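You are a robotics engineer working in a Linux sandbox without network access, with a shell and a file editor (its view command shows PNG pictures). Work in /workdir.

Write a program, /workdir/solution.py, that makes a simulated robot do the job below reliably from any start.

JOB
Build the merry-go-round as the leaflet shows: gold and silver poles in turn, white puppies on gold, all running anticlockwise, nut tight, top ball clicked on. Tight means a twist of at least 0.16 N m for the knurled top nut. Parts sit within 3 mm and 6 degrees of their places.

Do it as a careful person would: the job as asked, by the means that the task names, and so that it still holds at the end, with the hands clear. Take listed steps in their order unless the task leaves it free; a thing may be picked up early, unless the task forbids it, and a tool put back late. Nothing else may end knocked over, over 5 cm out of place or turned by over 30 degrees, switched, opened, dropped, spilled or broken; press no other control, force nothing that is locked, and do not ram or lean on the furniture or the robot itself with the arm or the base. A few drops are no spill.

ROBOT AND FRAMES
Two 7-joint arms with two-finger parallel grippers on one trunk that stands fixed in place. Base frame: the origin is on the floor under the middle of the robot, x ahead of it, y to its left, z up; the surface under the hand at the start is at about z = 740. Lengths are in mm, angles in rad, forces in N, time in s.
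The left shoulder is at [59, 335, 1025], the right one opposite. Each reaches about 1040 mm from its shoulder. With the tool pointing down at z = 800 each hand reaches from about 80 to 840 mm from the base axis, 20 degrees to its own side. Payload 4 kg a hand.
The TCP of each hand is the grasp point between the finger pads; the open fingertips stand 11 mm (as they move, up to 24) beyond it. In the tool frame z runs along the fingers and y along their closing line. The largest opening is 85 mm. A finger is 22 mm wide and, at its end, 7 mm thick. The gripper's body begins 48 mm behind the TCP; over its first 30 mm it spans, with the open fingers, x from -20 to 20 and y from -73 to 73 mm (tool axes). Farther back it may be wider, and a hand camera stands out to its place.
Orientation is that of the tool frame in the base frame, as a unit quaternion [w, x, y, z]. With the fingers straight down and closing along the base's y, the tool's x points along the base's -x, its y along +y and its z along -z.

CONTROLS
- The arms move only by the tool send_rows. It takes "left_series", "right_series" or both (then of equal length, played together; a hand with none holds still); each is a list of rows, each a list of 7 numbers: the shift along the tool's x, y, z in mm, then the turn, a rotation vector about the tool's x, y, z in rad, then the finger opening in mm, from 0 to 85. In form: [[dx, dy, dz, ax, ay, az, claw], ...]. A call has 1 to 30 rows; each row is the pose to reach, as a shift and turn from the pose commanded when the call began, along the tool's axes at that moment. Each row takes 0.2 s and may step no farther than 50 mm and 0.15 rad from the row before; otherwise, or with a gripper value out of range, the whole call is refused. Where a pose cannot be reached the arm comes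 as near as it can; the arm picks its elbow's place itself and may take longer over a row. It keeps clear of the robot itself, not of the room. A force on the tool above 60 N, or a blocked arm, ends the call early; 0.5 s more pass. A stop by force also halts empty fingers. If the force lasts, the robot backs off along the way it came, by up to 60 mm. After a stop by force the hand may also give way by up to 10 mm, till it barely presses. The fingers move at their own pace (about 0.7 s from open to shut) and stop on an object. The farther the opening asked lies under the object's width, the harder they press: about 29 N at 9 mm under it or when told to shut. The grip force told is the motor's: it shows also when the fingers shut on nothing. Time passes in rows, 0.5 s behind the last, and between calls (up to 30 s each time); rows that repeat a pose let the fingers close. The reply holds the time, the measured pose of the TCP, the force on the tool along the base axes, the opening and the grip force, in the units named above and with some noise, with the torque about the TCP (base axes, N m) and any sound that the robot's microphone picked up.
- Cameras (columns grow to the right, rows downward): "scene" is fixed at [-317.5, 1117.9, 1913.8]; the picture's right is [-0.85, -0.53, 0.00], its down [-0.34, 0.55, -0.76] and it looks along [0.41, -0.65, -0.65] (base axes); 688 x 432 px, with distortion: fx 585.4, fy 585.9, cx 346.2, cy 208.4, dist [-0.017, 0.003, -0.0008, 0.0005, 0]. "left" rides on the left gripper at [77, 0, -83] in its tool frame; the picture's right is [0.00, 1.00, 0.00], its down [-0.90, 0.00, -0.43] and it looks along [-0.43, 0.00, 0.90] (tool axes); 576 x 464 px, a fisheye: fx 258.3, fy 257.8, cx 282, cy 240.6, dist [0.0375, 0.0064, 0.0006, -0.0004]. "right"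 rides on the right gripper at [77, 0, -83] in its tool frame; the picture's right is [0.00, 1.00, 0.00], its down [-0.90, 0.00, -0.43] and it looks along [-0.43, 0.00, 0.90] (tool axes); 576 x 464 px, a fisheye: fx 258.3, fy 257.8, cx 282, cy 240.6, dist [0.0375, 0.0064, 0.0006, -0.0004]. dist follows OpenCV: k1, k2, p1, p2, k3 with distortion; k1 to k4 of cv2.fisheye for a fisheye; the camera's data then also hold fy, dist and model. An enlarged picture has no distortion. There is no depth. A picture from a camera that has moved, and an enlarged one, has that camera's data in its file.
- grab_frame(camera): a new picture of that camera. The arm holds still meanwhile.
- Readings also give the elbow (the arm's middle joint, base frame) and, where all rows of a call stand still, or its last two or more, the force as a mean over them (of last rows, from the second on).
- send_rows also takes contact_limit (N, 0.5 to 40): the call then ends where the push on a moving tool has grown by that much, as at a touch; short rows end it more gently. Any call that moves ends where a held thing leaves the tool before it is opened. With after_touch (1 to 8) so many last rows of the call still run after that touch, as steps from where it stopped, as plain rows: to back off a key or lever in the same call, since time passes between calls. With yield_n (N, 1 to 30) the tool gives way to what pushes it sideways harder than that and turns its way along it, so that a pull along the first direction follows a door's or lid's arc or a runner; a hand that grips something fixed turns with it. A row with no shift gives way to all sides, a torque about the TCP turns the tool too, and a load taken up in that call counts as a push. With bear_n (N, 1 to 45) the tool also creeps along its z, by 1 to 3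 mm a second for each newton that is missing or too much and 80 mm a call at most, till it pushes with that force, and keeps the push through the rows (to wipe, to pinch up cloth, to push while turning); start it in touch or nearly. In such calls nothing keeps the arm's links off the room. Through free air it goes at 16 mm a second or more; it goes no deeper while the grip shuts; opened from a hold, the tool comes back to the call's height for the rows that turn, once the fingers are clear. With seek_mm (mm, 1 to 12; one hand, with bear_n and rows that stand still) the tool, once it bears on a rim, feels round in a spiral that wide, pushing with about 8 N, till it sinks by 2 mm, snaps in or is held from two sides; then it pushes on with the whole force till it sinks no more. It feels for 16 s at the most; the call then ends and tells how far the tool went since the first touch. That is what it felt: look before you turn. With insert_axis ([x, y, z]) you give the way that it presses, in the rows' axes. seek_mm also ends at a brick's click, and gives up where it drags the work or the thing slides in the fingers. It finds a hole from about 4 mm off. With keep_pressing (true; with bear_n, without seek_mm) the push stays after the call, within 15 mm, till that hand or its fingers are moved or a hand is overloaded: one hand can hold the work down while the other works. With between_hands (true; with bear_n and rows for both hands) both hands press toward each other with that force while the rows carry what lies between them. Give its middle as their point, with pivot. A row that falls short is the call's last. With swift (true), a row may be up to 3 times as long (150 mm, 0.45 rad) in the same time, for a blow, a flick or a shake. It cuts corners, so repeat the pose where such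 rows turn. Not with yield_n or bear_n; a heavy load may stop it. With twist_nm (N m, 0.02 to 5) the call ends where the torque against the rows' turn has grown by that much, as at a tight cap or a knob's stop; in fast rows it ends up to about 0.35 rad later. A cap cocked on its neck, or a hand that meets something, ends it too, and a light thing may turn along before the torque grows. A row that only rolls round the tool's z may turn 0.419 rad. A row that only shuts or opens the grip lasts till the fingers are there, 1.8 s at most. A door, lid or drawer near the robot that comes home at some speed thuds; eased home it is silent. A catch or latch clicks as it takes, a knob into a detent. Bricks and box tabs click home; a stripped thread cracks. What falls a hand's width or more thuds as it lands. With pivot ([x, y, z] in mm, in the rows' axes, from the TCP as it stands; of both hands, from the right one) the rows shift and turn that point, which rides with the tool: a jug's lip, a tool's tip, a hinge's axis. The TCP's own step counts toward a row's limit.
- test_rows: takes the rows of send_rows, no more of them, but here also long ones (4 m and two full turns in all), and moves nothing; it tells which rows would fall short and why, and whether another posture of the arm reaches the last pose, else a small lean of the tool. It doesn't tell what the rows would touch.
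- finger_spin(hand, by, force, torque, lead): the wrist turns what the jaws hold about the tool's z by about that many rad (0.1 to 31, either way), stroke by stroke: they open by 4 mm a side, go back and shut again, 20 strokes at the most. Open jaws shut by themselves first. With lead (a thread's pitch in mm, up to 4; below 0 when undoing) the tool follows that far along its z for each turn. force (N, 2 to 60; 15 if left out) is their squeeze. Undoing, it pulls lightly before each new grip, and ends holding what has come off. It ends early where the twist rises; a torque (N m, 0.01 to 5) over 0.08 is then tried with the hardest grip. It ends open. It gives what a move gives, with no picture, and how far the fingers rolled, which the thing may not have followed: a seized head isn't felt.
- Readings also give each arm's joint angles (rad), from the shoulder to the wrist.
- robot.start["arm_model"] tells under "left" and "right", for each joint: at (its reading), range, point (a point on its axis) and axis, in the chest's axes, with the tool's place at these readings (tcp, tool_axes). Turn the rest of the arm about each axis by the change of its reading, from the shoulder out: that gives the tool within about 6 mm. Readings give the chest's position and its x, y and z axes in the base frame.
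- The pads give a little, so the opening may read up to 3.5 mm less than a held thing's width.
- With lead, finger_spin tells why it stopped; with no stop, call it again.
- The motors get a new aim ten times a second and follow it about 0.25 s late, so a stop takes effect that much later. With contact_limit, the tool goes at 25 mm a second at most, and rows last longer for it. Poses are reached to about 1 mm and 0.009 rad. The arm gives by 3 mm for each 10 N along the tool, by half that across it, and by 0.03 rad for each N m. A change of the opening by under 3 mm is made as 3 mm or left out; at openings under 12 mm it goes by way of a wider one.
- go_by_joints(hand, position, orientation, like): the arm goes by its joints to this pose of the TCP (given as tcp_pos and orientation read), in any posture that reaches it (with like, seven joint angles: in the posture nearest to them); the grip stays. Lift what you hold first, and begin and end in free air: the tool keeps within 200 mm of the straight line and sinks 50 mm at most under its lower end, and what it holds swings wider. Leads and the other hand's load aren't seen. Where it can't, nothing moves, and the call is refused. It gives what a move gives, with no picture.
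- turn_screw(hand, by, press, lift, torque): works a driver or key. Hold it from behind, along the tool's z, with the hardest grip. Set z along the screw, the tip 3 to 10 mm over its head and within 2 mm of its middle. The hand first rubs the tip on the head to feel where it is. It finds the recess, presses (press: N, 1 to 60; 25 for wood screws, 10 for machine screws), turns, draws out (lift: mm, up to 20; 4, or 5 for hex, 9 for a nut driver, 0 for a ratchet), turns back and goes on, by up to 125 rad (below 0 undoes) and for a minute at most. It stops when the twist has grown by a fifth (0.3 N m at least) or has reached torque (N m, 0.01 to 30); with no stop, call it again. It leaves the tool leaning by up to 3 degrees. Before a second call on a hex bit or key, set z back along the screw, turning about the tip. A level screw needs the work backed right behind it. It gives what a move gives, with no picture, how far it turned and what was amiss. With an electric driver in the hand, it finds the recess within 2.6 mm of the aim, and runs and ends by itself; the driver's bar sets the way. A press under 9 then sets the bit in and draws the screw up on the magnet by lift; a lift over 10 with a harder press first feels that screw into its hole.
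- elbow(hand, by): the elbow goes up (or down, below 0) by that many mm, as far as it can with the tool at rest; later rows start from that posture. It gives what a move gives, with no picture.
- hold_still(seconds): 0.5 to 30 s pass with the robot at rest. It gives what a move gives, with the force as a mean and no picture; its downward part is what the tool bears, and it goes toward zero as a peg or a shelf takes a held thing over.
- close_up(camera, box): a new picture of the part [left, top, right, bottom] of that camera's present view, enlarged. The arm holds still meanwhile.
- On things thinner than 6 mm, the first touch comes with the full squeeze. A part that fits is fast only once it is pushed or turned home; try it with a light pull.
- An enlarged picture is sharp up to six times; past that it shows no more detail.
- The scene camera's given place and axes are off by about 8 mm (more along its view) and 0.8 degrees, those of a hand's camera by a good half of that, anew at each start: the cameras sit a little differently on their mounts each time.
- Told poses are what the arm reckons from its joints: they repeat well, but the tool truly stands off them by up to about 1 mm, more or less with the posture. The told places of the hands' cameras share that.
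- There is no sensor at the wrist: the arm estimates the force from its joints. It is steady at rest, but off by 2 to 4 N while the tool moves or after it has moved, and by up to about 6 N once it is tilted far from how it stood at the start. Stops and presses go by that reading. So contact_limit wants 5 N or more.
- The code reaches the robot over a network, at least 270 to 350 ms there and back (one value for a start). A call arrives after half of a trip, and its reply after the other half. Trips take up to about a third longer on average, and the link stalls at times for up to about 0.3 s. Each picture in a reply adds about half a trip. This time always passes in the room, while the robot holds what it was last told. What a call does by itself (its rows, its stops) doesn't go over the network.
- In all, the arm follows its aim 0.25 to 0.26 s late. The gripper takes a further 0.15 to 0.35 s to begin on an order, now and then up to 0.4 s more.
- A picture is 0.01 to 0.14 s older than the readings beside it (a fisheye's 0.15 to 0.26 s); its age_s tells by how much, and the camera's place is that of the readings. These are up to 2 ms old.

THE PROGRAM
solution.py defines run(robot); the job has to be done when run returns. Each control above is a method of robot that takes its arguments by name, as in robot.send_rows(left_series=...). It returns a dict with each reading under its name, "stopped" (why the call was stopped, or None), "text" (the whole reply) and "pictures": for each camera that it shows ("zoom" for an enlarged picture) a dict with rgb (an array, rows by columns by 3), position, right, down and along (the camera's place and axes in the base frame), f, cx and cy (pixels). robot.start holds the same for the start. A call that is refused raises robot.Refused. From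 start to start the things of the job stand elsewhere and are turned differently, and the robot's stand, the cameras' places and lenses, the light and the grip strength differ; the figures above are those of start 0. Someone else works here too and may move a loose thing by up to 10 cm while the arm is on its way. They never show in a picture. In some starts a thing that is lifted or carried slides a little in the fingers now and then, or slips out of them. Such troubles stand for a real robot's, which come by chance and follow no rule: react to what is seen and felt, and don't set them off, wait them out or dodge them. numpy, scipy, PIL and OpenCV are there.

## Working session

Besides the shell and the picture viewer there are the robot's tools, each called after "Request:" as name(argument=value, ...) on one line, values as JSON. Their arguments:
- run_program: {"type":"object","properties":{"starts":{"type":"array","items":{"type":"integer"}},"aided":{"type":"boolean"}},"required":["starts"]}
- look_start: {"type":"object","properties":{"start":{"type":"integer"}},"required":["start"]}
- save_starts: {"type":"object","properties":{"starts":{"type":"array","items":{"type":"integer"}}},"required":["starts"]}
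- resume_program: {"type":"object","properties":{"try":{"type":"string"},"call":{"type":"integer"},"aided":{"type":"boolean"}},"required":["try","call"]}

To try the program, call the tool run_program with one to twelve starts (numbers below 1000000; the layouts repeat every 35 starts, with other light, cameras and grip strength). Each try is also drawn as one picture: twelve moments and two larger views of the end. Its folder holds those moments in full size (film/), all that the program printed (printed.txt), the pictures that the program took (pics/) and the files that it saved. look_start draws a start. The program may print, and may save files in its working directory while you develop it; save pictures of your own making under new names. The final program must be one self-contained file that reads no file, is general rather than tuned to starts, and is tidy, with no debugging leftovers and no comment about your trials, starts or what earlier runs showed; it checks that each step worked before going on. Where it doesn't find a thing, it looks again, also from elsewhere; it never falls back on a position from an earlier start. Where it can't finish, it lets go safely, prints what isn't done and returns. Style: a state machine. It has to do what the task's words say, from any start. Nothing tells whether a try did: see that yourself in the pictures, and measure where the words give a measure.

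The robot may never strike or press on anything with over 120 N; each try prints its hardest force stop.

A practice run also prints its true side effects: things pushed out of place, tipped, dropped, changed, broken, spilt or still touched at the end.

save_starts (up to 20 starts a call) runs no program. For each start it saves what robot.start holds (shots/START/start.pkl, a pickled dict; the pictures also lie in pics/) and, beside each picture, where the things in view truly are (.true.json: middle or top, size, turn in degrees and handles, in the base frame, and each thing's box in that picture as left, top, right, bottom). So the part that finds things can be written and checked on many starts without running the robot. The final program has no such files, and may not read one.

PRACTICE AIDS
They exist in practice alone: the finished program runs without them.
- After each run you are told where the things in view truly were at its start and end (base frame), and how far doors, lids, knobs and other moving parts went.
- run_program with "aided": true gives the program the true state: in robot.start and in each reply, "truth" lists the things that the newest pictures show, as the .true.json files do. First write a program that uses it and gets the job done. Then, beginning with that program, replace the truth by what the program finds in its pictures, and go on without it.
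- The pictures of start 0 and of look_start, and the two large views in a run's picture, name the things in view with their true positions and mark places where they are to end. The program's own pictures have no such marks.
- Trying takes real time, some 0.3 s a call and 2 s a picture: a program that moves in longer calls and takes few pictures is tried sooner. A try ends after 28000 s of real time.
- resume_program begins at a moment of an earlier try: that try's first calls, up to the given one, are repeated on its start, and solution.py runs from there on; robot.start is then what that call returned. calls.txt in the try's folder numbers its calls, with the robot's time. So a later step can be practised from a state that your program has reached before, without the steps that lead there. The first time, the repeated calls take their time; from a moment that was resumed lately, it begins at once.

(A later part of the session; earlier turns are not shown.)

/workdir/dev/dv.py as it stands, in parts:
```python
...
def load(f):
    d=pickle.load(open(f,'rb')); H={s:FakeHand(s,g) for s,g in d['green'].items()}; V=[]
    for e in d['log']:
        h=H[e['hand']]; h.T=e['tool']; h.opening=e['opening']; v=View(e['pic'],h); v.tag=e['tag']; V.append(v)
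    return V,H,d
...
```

Request:
run_program(starts=[121,115,116,117,118,119])

```text
start 121: the program ran to its end; ended at 3555 s after 1437 calls; force stops 0; side effects: none; picture: runs/047_start121/film.png
truly, at the start (base frame, mm): round red base middle [396.0, 9.0, 847.0], turned 177.0 degrees; white bearing ring middle [269.0, -254.0, 762.0], turned -90.0 degrees; teal turntable middle [446.0, 241.0, 772.0], turned -90.0 degrees; gold pole middle [323.0, -145.0, 806.0], turned -90.0 degrees; white wooden puppy middle [320.0, 320.0, 777.0], turned -90.0 degrees; silver pole middle [323.0, -183.0, 806.0], turned -90.0 degrees; brown wooden puppy middle [320.0, 242.0, 777.0], turned -90.0 degrees; gold pole middle [323.0, -259.0, 806.0], turned -90.0 degrees; white wooden puppy middle [319.0, 164.0, 777.0], turned -90.0 degrees; silver pole middle [323.0, -221.0, 806.0], turned -90.0 degrees; brown wooden puppy middle [268.0, 320.0, 777.0], turned -90.0 degrees; gold pole middle [323.0, -297.0, 806.0], turned -90.0 degrees; white wooden puppy middle [268.0, 242.0, 777.0], turned -90.0 degrees; silver pole middle [323.0, -335.0, 806.0], turned -90.0 degrees; brown wooden puppy middle [267.0, 164.0, 777.0], turned -90.0 degrees; striped drum middle [216.0, -106.0, 770.0], turned -157.0 degrees
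truly, at the end (base frame, mm): round red base middle [395.0, 11.0, 847.0], turned -179.0 degrees; teal turntable middle [395.0, 12.0, 786.0], turned -94.0 degrees; silver pole middle [337.0, -16.0, 827.0], turned 26.0 degrees; brown wooden puppy middle [449.0, -24.0, 817.0], turned 56.0 degrees; silver pole middle [448.0, -24.0, 827.0], turned -121.0 degrees; brown wooden puppy middle [338.0, -17.0, 817.0], turned -62.0 degrees; gold pole middle [390.0, -52.0, 827.0], turned 176.0 degrees; white wooden puppy middle [391.0, -53.0, 836.0], turned -4.0 degrees; striped drum middle [395.0, 12.0, 822.0], turned -170.0 degrees; striped canopy middle [395.0, 12.0, 892.0], turned 7.0 degrees; teal bead middle [395.0, 11.0, 924.0], turned -121.0 degrees; knurled top nut middle [395.0, 11.0, 939.0], turned 90.0 degrees; red top ball middle [395.0, 11.0, 961.0], turned -112.0 degrees; canopy holder middle [385.0, -240.0, 760.0], turned -90.0 degrees; puppy holder middle [388.0, 242.0, 755.0], turned -90.0 degrees
grasp: the bearing ring does not lie as it was measured
inspect: the bearing ring is not where it was
inspect: the left arm finds no way
screw: the nut is not tight: the grip shut on nothing
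grasp: the canopy does not lie as it was measured

start 115: the program ran to its end; ended at 2197 s after 976 calls; force stops 0; side effects: none; picture: runs/047_start115/film.png
truly, at the start (base frame, mm): round red base middle [581.0, -23.0, 847.0], turned -92.0 degrees; white bearing ring middle [419.0, -304.0, 762.0], turned -90.0 degrees; teal turntable middle [593.0, 210.0, 772.0], turned -90.0 degrees; gold pole middle [473.0, -195.0, 806.0], turned -90.0 degrees; white wooden puppy middle [467.0, 287.0, 777.0], turned -90.0 degrees; silver pole middle [473.0, -233.0, 806.0], turned -90.0 degrees; brown wooden puppy middle [467.0, 209.0, 777.0], turned -90.0 degrees; gold pole middle [473.0, -309.0, 806.0], turned -90.0 degrees; white wooden puppy middle [467.0, 131.0, 777.0], turned -90.0 degrees; silver pole middle [473.0, -271.0, 806.0], turned -90.0 degrees; brown wooden puppy middle [415.0, 287.0, 777.0], turned -90.0 degrees; gold pole middle [473.0, -347.0, 806.0], turned -90.0 degrees; white wooden puppy middle [415.0, 209.0, 777.0], turned -90.0 degrees; silver pole middle [473.0, -385.0, 806.0], turned -90.0 degrees; brown wooden puppy middle [415.0, 131.0, 777.0], turned -90.0 degrees; striped drum middle [384.0, -118.0, 763.0], turned 6.0 degrees
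truly, at the end (base frame, mm): round red base middle [581.0, -23.0, 847.0], turned -92.0 degrees; teal turntable middle [580.0, -23.0, 786.0], turned -90.0 degrees; white wooden puppy middle [525.0, 9.0, 836.0], turned -119.0 degrees; silver pole middle [636.0, -54.0, 827.0], turned -119.0 degrees; brown wooden puppy middle [636.0, -54.0, 817.0], turned 61.0 degrees; silver pole middle [525.0, -55.0, 827.0], turned -60.0 degrees; brown wooden puppy middle [526.0, -56.0, 817.0], turned -60.0 degrees; gold pole middle [581.0, -87.0, 827.0], turned -90.0 degrees; white wooden puppy middle [582.0, -86.0, 836.0], turned 0.0 degrees; striped drum middle [581.0, -23.0, 822.0], turned 91.0 degrees; striped canopy middle [580.0, -23.0, 892.0], turned -45.0 degrees; teal bead middle [581.0, -23.0, 924.0], turned 86.0 degrees; knurled top nut middle [581.0, -23.0, 939.0], turned 89.0 degrees; red top ball middle [581.0, -23.0, 961.0], turned -37.0 degrees; canopy holder middle [535.0, -290.0, 760.0], turned -90.0 degrees
insert: the white puppy slipped out of the fingers
inspect: the white puppy is not where it was

start 116: the program ran to its end; ended at 1909 s after 853 calls; force stops 0; side effects: none; picture: runs/047_start116/film.png
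truly, at the start (base frame, mm): round red base middle [496.0, -43.0, 847.0], turned -92.0 degrees; white bearing ring middle [319.0, -304.0, 762.0], turned -90.0 degrees; teal turntable middle [493.0, 210.0, 772.0], turned -90.0 degrees; gold pole middle [373.0, -195.0, 806.0], turned -90.0 degrees; white wooden puppy middle [367.0, 287.0, 777.0], turned -90.0 degrees; silver pole middle [373.0, -233.0, 806.0], turned -90.0 degrees; brown wooden puppy middle [367.0, 209.0, 777.0], turned -90.0 degrees; gold pole middle [373.0, -309.0, 806.0], turned -90.0 degrees; white wooden puppy middle [367.0, 131.0, 777.0], turned -90.0 degrees; silver pole middle [373.0, -271.0, 806.0], turned -90.0 degrees; brown wooden puppy middle [315.0, 287.0, 777.0], turned -90.0 degrees; gold pole middle [373.0, -347.0, 806.0], turned -90.0 degrees; white wooden puppy middle [315.0, 209.0, 777.0], turned -90.0 degrees; silver pole middle [373.0, -385.0, 806.0], turned -90.0 degrees; brown wooden puppy middle [315.0, 131.0, 777.0], turned -90.0 degrees; striped drum middle [316.0, -122.0, 763.0], turned 3.0 degrees
truly, at the end (base frame, mm): round red base middle [496.0, -42.0, 847.0], turned -92.0 degrees; teal turntable middle [496.0, -42.0, 786.0], turned -91.0 degrees; gold pole middle [440.0, -73.0, 827.0], turned -151.0 degrees; white wooden puppy middle [552.0, -74.0, 836.0], turned 57.0 degrees; silver pole middle [552.0, -10.0, 827.0], turned -151.0 degrees; brown wooden puppy middle [440.0, -10.0, 817.0], turned -121.0 degrees; gold pole middle [497.0, 22.0, 827.0], turned 89.0 degrees; white wooden puppy middle [441.0, -74.0, 836.0], turned -61.0 degrees; silver pole middle [441.0, -9.0, 827.0], turned 59.0 degrees; brown wooden puppy middle [496.0, -106.0, 817.0], turned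 -1.0 degrees; gold pole middle [552.0, -74.0, 827.0], turned -31.0 degrees; silver pole middle [496.0, -106.0, 827.0], turned 179.0 degrees; striped drum middle [496.0, -42.0, 822.0], turned -4.0 degrees; yellow column middle [496.0, -42.0, 860.0], turned 83.0 degrees; striped canopy middle [496.0, -42.0, 892.0], turned -89.0 degrees; teal bead middle [496.0, -42.0, 924.0], turned 97.0 degrees
grasp: the brown puppy does not lie as it was measured

start 117: the program ran to its end; ended at 4915 s after 1865 calls; force stops 0; side effects: none; picture: runs/047_start117/film.png
truly, at the start (base frame, mm): round red base middle [458.0, 55.0, 847.0], turned -17.0 degrees; white bearing ring middle [269.0, -204.0, 762.0], turned -90.0 degrees; teal turntable middle [456.0, 316.0, 772.0], turned -86.0 degrees; gold pole middle [323.0, -95.0, 806.0], turned -90.0 degrees; white wooden puppy middle [325.0, 385.0, 777.0], turned -86.0 degrees; silver pole middle [323.0, -133.0, 806.0], turned -90.0 degrees; brown wooden puppy middle [330.0, 307.0, 777.0], turned -86.0 degrees; gold pole middle [323.0, -209.0, 806.0], turned -90.0 degrees; white wooden puppy middle [335.0, 230.0, 777.0], turned -86.0 degrees; silver pole middle [323.0, -171.0, 806.0], turned -90.0 degrees; brown wooden puppy middle [273.0, 382.0, 777.0], turned -86.0 degrees; gold pole middle [323.0, -247.0, 806.0], turned -90.0 degrees; white wooden puppy middle [278.0, 304.0, 777.0], turned -86.0 degrees; silver pole middle [323.0, -285.0, 806.0], turned -90.0 degrees; brown wooden puppy middle [283.0, 226.0, 777.0], turned -86.0 degrees; striped drum middle [269.0, -102.0, 780.0], turned -90.0 degrees
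truly, at the end (base frame, mm): round red base middle [456.0, 56.0, 847.0], turned -18.0 degrees; teal turntable middle [456.0, 56.0, 786.0], turned -96.0 degrees; brown wooden puppy middle [397.0, 29.0, 817.0], turned -64.0 degrees; striped canopy middle [456.0, 56.0, 892.0], turned -80.0 degrees; teal bead middle [456.0, 56.0, 924.0], turned 91.0 degrees; knurled top nut middle [456.0, 56.0, 939.0], turned 135.0 degrees; red top ball middle [456.0, 56.0, 961.0], turned -54.0 degrees; puppy holder middle [398.0, 312.0, 755.0], turned -87.0 degrees; canopy holder middle [385.0, -190.0, 760.0], turned -90.0 degrees
inspect: the bearing ring is not where it was
grasp: the drum slipped out of the fingers
insert: the gold pole slipped out of the fingers
inspect: the white puppy is not where it was
inspect: the nut is not where it was

start 118: the program ran to its end; ended at 2011 s after 926 calls; force stops 0; side effects: none; picture: runs/047_start118/film.png
truly, at the start (base frame, mm): round red base middle [335.0, 65.0, 847.0], turned -177.0 degrees; white bearing ring middle [267.0, -204.0, 762.0], turned -89.0 degrees; teal turntable middle [443.0, 310.0, 772.0], turned -90.0 degrees; gold pole middle [319.0, -93.0, 806.0], turned -89.0 degrees; white wooden puppy middle [317.0, 387.0, 777.0], turned -90.0 degrees; silver pole middle [319.0, -131.0, 806.0], turned -89.0 degrees; brown wooden puppy middle [317.0, 309.0, 777.0], turned -90.0 degrees; gold pole middle [321.0, -207.0, 806.0], turned -89.0 degrees; white wooden puppy middle [317.0, 231.0, 777.0], turned -90.0 degrees; silver pole middle [320.0, -169.0, 806.0], turned -89.0 degrees; brown wooden puppy middle [265.0, 387.0, 777.0], turned -90.0 degrees; gold pole middle [322.0, -245.0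, 806.0], turned -89.0 degrees; white wooden puppy middle [265.0, 309.0, 777.0], turned -90.0 degrees; silver pole middle [323.0, -283.0, 806.0], turned -89.0 degrees; brown wooden puppy middle [265.0, 231.0, 777.0], turned -90.0 degrees; striped drum middle [265.0, -102.0, 780.0], turned -89.0 degrees
truly, at the end (base frame, mm): round red base middle [335.0, 65.0, 847.0], turned -177.0 degrees; teal turntable middle [335.0, 65.0, 786.0], turned -103.0 degrees; white wooden puppy middle [395.0, 85.0, 836.0], turned 108.0 degrees; silver pole middle [349.0, 127.0, 827.0], turned -12.0 degrees; brown wooden puppy middle [274.0, 45.0, 817.0], turned -72.0 degrees; gold pole middle [321.0, 2.0, 827.0], turned -102.0 degrees; white wooden puppy middle [287.0, 107.0, 836.0], turned -133.0 degrees; silver pole middle [382.0, 22.0, 827.0], turned -133.0 degrees; brown wooden puppy middle [348.0, 127.0, 817.0], turned 168.0 degrees; gold pole middle [288.0, 108.0, 827.0], turned 138.0 degrees; white wooden puppy middle [322.0, 2.0, 836.0], turned -13.0 degrees; silver pole middle [274.0, 45.0, 827.0], turned 107.0 degrees; brown wooden puppy middle [383.0, 22.0, 817.0], turned 47.0 degrees; striped drum middle [335.0, 65.0, 822.0], turned 109.0 degrees; yellow column middle [335.0, 64.0, 860.0], turned 109.0 degrees; striped canopy middle [335.0, 65.0, 892.0], turned -27.0 degrees

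start 119: the program ran to its end; ended at 3129 s after 1226 calls; force stops 0; side effects: none; picture: runs/047_start119/film.png
truly, at the start (base frame, mm): round red base middle [516.0, 18.0, 847.0], turned -89.0 degrees; white bearing ring middle [389.0, -258.0, 762.0], turned -84.0 degrees; teal turntable middle [543.0, 260.0, 772.0], turned -90.0 degrees; gold pole middle [431.0, -144.0, 806.0], turned -84.0 degrees; white wooden puppy middle [417.0, 337.0, 777.0], turned -90.0 degrees; silver pole middle [435.0, -182.0, 806.0], turned -84.0 degrees; brown wooden puppy middle [417.0, 259.0, 777.0], turned -90.0 degrees; gold pole middle [443.0, -257.0, 806.0], turned -84.0 degrees; white wooden puppy middle [417.0, 181.0, 777.0], turned -90.0 degrees; silver pole middle [439.0, -219.0, 806.0], turned -84.0 degrees; brown wooden puppy middle [365.0, 337.0, 777.0], turned -90.0 degrees; gold pole middle [447.0, -295.0, 806.0], turned -84.0 degrees; white wooden puppy middle [365.0, 259.0, 777.0], turned -90.0 degrees; silver pole middle [451.0, -333.0, 806.0], turned -84.0 degrees; brown wooden puppy middle [365.0, 181.0, 777.0], turned -90.0 degrees; striped drum middle [365.0, -132.0, 780.0], turned 17.0 degrees
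truly, at the end (base frame, mm): round red base middle [515.0, 17.0, 847.0], turned -89.0 degrees; teal turntable middle [514.0, 16.0, 786.0], turned -103.0 degrees; gold pole middle [500.0, -46.0, 827.0], turned -103.0 degrees; white wooden puppy middle [575.0, 36.0, 836.0], turned 107.0 degrees; silver pole middle [561.0, -27.0, 827.0], turned -43.0 degrees; brown wooden puppy middle [562.0, -27.0, 817.0], turned 47.0 degrees; gold pole middle [467.0, 60.0, 827.0], turned -43.0 degrees; white wooden puppy middle [467.0, 60.0, 836.0], turned -134.0 degrees; silver pole middle [453.0, -2.0, 827.0], turned 16.0 degrees; brown wooden puppy middle [528.0, 78.0, 817.0], turned 167.0 degrees; gold pole middle [575.0, 35.0, 827.0], turned -71.0 degrees; white wooden puppy middle [500.0, -46.0, 836.0], turned -13.0 degrees; silver pole middle [529.0, 79.0, 827.0], turned 77.0 degrees; brown wooden puppy middle [453.0, -3.0, 817.0], turned -74.0 degrees; striped drum middle [514.0, 16.0, 822.0], turned -147.0 degrees; yellow column middle [515.0, 16.0, 860.0], turned 83.0 degrees
```

```bash
cd /workdir; ls runs | tail -8; ls runs/047_start121; for s in 121 115 116 117 118 119; do echo "== $s"; cat runs/047_start$s/printed.txt; ls runs/047_start$s/pics | tail -40 | tr '\n' ' '; done; cat dev/eye.py dev/mont.py
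```

```text
046_start83
046_start86
047_start115
047_start116
047_start117
047_start118
047_start119
047_start121
calls.txt
film
film.png
pics
printed.txt
solution.py
== 121
grasp: the bearing ring does not lie as it was measured
inspect: the bearing ring is not where it was
inspect: the left arm finds no way
screw: the nut is not tight: the grip shut on nothing
grasp: the canopy does not lie as it was measured
905_zoom.json 905_zoom.png 908_zoom.json 908_zoom.png 911_zoom.json 911_zoom.png 914_zoom.json 914_zoom.png 923_zoom.json 923_zoom.png 924_right.json 924_right.png 931_zoom.json 931_zoom.png 934_zoom.json 934_zoom.png 937_zoom.json 937_zoom.png 940_zoom.json 940_zoom.png 943_zoom.json 943_zoom.png 946_zoom.json 946_zoom.png 954_zoom.json 954_zoom.png 955_right.json 955_right.png 962_zoom.json 962_zoom.png 967_zoom.json 967_zoom.png 972_zoom.json 972_zoom.png 986_zoom.json 986_zoom.png 990_zoom.json 990_zoom.png 998_zoom.json 998_zoom.png == 115
insert: the white puppy slipped out of the fingers
inspect: the white puppy is not where it was
910_zoom.json 910_zoom.png 914_zoom.json 914_zoom.png 917_zoom.json 917_zoom.png 922_zoom.json 922_zoom.png 926_zoom.json 926_zoom.png 930_zoom.json 930_zoom.png 933_zoom.json 933_zoom.png 936_zoom.json 936_zoom.png 940_zoom.json 940_zoom.png 946_zoom.json 946_zoom.png 950_zoom.json 950_zoom.png 954_zoom.json 954_zoom.png 957_zoom.json 957_zoom.png 960_zoom.json 960_zoom.png 968_zoom.json 968_zoom.png 981_zoom.json 981_zoom.png 984_zoom.json 984_zoom.png 987_zoom.json 987_zoom.png 990_zoom.json 990_zoom.png 993_zoom.json 993_zoom.png == 116
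grasp: the brown puppy does not lie as it was measured
815_zoom.json 815_zoom.png 819_zoom.json 819_zoom.png 822_zoom.json 822_zoom.png 826_zoom.json 826_zoom.png 829_zoom.json 829_zoom.png 833_zoom.json 833_zoom.png 836_zoom.json 836_zoom.png 839_zoom.json 839_zoom.png 842_zoom.json 842_zoom.png 848_zoom.json 848_zoom.png 852_zoom.json 852_zoom.png 858_zoom.json 858_zoom.png 862_zoom.json 862_zoom.png 866_zoom.json 866_zoom.png 869_zoom.json 869_zoom.png 872_zoom.json 872_zoom.png 881_zoom.json 881_zoom.png 892_zoom.json 892_zoom.png 896_zoom.json 896_zoom.png 911_zoom.json 911_zoom.png == 117
inspect: the bearing ring is not where it was
grasp: the drum slipped out of the fingers
insert: the gold pole slipped out of the fingers
inspect: the white puppy is not where it was
inspect: the nut is not where it was
834_zoom.json 834_zoom.png 843_zoom.json 843_zoom.png 855_zoom.json 855_zoom.png 859_zoom.json 859_zoom.png 862_zoom.json 862_zoom.png 865_zoom.json 865_zoom.png 868_zoom.json 868_zoom.png 877_zoom.json 877_zoom.png 878_right.json 878_right.png 886_zoom.json 886_zoom.png 891_zoom.json 891_zoom.png 894_zoom.json 894_zoom.png 905_zoom.json 905_zoom.png 908_zoom.json 908_zoom.png 920_zoom.json 920_zoom.png 924_zoom.json 924_zoom.png 948_zoom.json 948_zoom.png 951_zoom.json 951_zoom.png 980_zoom.json 980_zoom.png 983_zoom.json 983_zoom.png == 118
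893_zoom.json 893_zoom.png 896_zoom.json 896_zoom.png 899_zoom.json 899_zoom.png 902_zoom.json 902_zoom.png 905_zoom.json 905_zoom.png 908_zoom.json 908_zoom.png 911_zoom.json 911_zoom.png 914_zoom.json 914_zoom.png 918_zoom.json 918_zoom.png 921_zoom.json 921_zoom.png 924_zoom.json 924_zoom.png 931_zoom.json 931_zoom.png 934_zoom.json 934_zoom.png 938_zoom.json 938_zoom.png 941_zoom.json 941_zoom.png 944_zoom.json 944_zoom.png 953_zoom.json 953_zoom.png 965_zoom.json 965_zoom.png 968_zoom.json 968_zoom.png 986_zoom.json 986_zoom.png == 119
900_zoom.json 900_zoom.png 904_zoom.json 904_zoom.png 907_zoom.json 907_zoom.png 911_zoom.json 911_zoom.png 915_zoom.json 915_zoom.png 918_zoom.json 918_zoom.png 922_zoom.json 922_zoom.png 928_zoom.json 928_zoom.png 931_zoom.json 931_zoom.png 938_zoom.json 938_zoom.png 941_zoom.json 941_zoom.png 946_zoom.json 946_zoom.png 949_zoom.json 949_zoom.png 961_zoom.json 961_zoom.png 966_zoom.json 966_zoom.png 971_zoom.json 971_zoom.png 974_zoom.json 974_zoom.png 981_zoom.json 981_zoom.png 991_zoom.json 991_zoom.png 996_zoom.json 996_zoom.png """one row per run: the last side picture of each puppy (turned upright) and the last picture of the run, with no overlay"""
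import sys,glob,json,pickle,numpy as np,cv2
rows=[]
for run in sys.argv[1:]:
    fs=sorted(glob.glob(run+'/fits/*_look_under.jpg'))[-12:]; ims=[]
    for f in fs[1::2]:
        d=pickle.load(open(f.split('_look')[0]+'.pkl','rb'))
        v=max(d['views'],key=lambda v:-abs(v['pic']['along'][2])); ims.append(cv2.resize(v['pic']['rgb'][::-1,::-1,::-1],(200,200),interpolation=cv2.INTER_AREA))
    last=sorted(glob.glob(run+'/pics/*zoom.png'))[-1]; ims.append(cv2.resize(cv2.imread(last),(200,200),interpolation=cv2.INTER_AREA))
    while len(ims)<7: ims.append(0*ims[0])
    row=np.hstack(ims); cv2.putText(row,run.split('/')[-1],(2,14),0,0.5,(0,255,255),1); rows.append(row)
cv2.imwrite('/workdir/dev/m1.png',np.vstack(rows))
import cv2,sys,numpy as np
def mont(files,cols,out,scale=1,crop=None):
    ims=[]
    for f in files:
        im=cv2.imread(f)
        if crop: im=im[crop[1]:crop[3],crop[0]:crop[2]]
        im=cv2.resize(im,None,fx=scale,fy=scale,interpolation=cv2.INTER_CUBIC if scale>1 else cv2.INTER_AREA)
        cv2.putText(im,f.split('/')[1] if 'shots' in f else f.split('/')[-1],(5,18),0,0.6,(0,255,255),2)
        ims.append(im)
    h=max(i.shape[0] for i in ims); w=max(i.shape[1] for i in ims)
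    rows=(len(ims)+cols-1)//cols
    M=np.zeros((rows*h,cols*w,3),np.uint8)
    for k,i in enumerate(ims):
        M[k//cols*h:k//cols*h+i.shape[0],k%cols*w:k%cols*w+i.shape[1]]=i
    cv2.imwrite(out,M)
if __name__=='__main__':
    mont(sys.argv[4:],int(sys.argv[2]),sys.argv[1],float(sys.argv[3]))
```

```bash
cd /workdir; ls runs/047_start121/film; tail -60 runs/047_start121/calls.txt | cut -c1-200; cat > dev/eye2.py <<'E'
"""one row per run: the side pictures of look_under (last 6 pairs), turned upright, and the last zoom"""
import sys,glob,json,os,numpy as np,cv2
rows=[]
for run in sys.argv[1:]:
    fs=sorted(glob.glob(run+'/pics/*_zoom.png'),key=lambda f:int(os.path.basename(f).split('_')[0]))
    side=[]
    for f in fs[-24:]:
        j=json.load(open(f[:-3]+'json'))
        side.append((f,j))
    # the look_under pictures come before the ball's
    ims=[]
    for f,j in side:
        im=cv2.imread(f)
        if j['down'][2]>0: im=im[::-1,::-1]
        im=cv2.resize(np.ascontiguousarray(im),(160,160),interpolation=cv2.INTER_AREA)
        cv2.putText(im,os.path.basename(f).split('_')[0],(2,155),0,0.4,(0,255,255),1)
        ims.append(im)
    for k in (0,12):
        row=np.hstack(ims[k:k+12]); cv2.putText(row,run.split('/')[-1],(2,14),0,0.5,(0,255,255),1); rows.append(row)
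cv2.imwrite('/workdir/dev/m1.png',np.vstack(rows))
E
python3 dev/eye2.py runs/047_start121 runs/047_start115 runs/047_start116
```

```text
00_0s.png
01_69s.png
02_158s.png
03_285s.png
04_544s.png
05_831s.png
06_1140s.png
07_1426s.png
08_2005s.png
09_2522s.png
10_3296s.png
11_3555s.png
1375 3449.2 s send_rows
1376 3450.8 s send_rows
1377 3453.1 s send_rows
1378 3456.6 s go_by_joints
1379 3458.0 s send_rows
1380 3458.4 s close_up
1381 3458.9 s test_rows
1382 3461.0 s send_rows
1383 3461.4 s close_up
1384 3468.3 s go_by_joints
1385 3469.8 s send_rows
1386 3470.1 s close_up
1387 3474.2 s go_by_joints
1388 3475.7 s send_rows
1389 3476.0 s close_up
1390 3477.3 s test_rows
1391 3479.3 s send_rows
1392 3479.7 s close_up
1393 3482.4 s send_rows
1394 3484.3 s send_rows
1395 3486.0 s send_rows
1396 3488.0 s send_rows
1397 3490.8 s send_rows
1398 3500.8 s go_by_joints
1399 3502.3 s send_rows
1400 3502.6 s close_up
1401 3503.8 s test_rows
1402 3505.3 s send_rows
1403 3507.8 s send_rows
1404 3509.3 s send_rows
1405 3511.0 s send_rows
1406 3512.7 s send_rows
1407 3513.8 s send_rows
1408 3517.4 s go_by_joints
1409 3518.9 s send_rows
1410 3522.2 s go_by_joints
1411 3523.7 s send_rows
1412 3524.1 s close_up
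1413 3524.6 s test_rows
1414 3526.7 s send_rows
1415 3527.0 s close_up
1416 3527.9 s test_rows
1417 3530.1 s send_rows
1418 3531.8 s send_rows
1419 3533.4 s send_rows
1420 3534.7 s send_rows
1421 3536.0 s send_rows
1422 3537.2 s send_rows
1423 3538.5 s send_rows
1424 3539.8 s send_rows
1425 3541.1 s send_rows
1426 3542.3 s send_rows
1427 3543.6 s send_rows
1428 3544.8 s send_rows
1429 3546.1 s send_rows
1430 3547.4 s send_rows
1431 3549.7 s send_rows
1432 3550.0 s close_up
1433 3553.6 s go_by_joints
1434 3555.1 s send_rows
```

View /workdir/dev/m1.png

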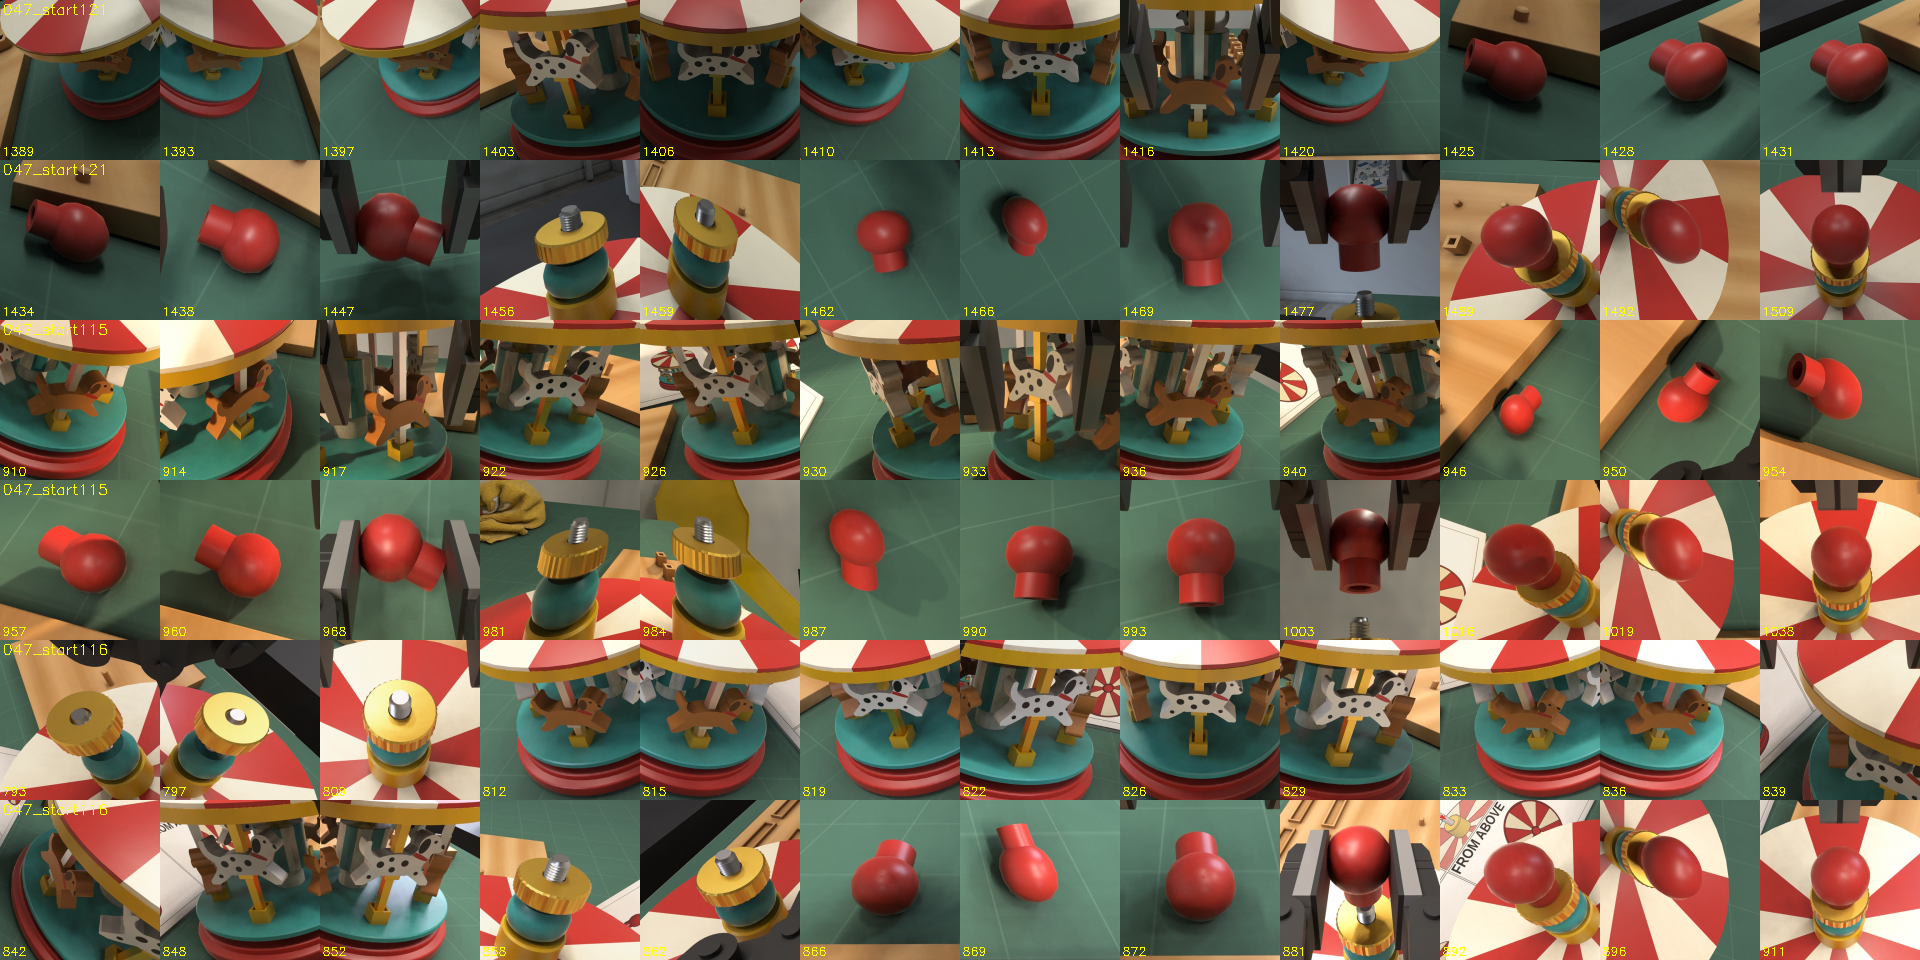

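```bash
cd /workdir; python3 dev/eye2.py runs/047_start117 runs/047_start118 runs/047_start119
```

```text
(no output)
```

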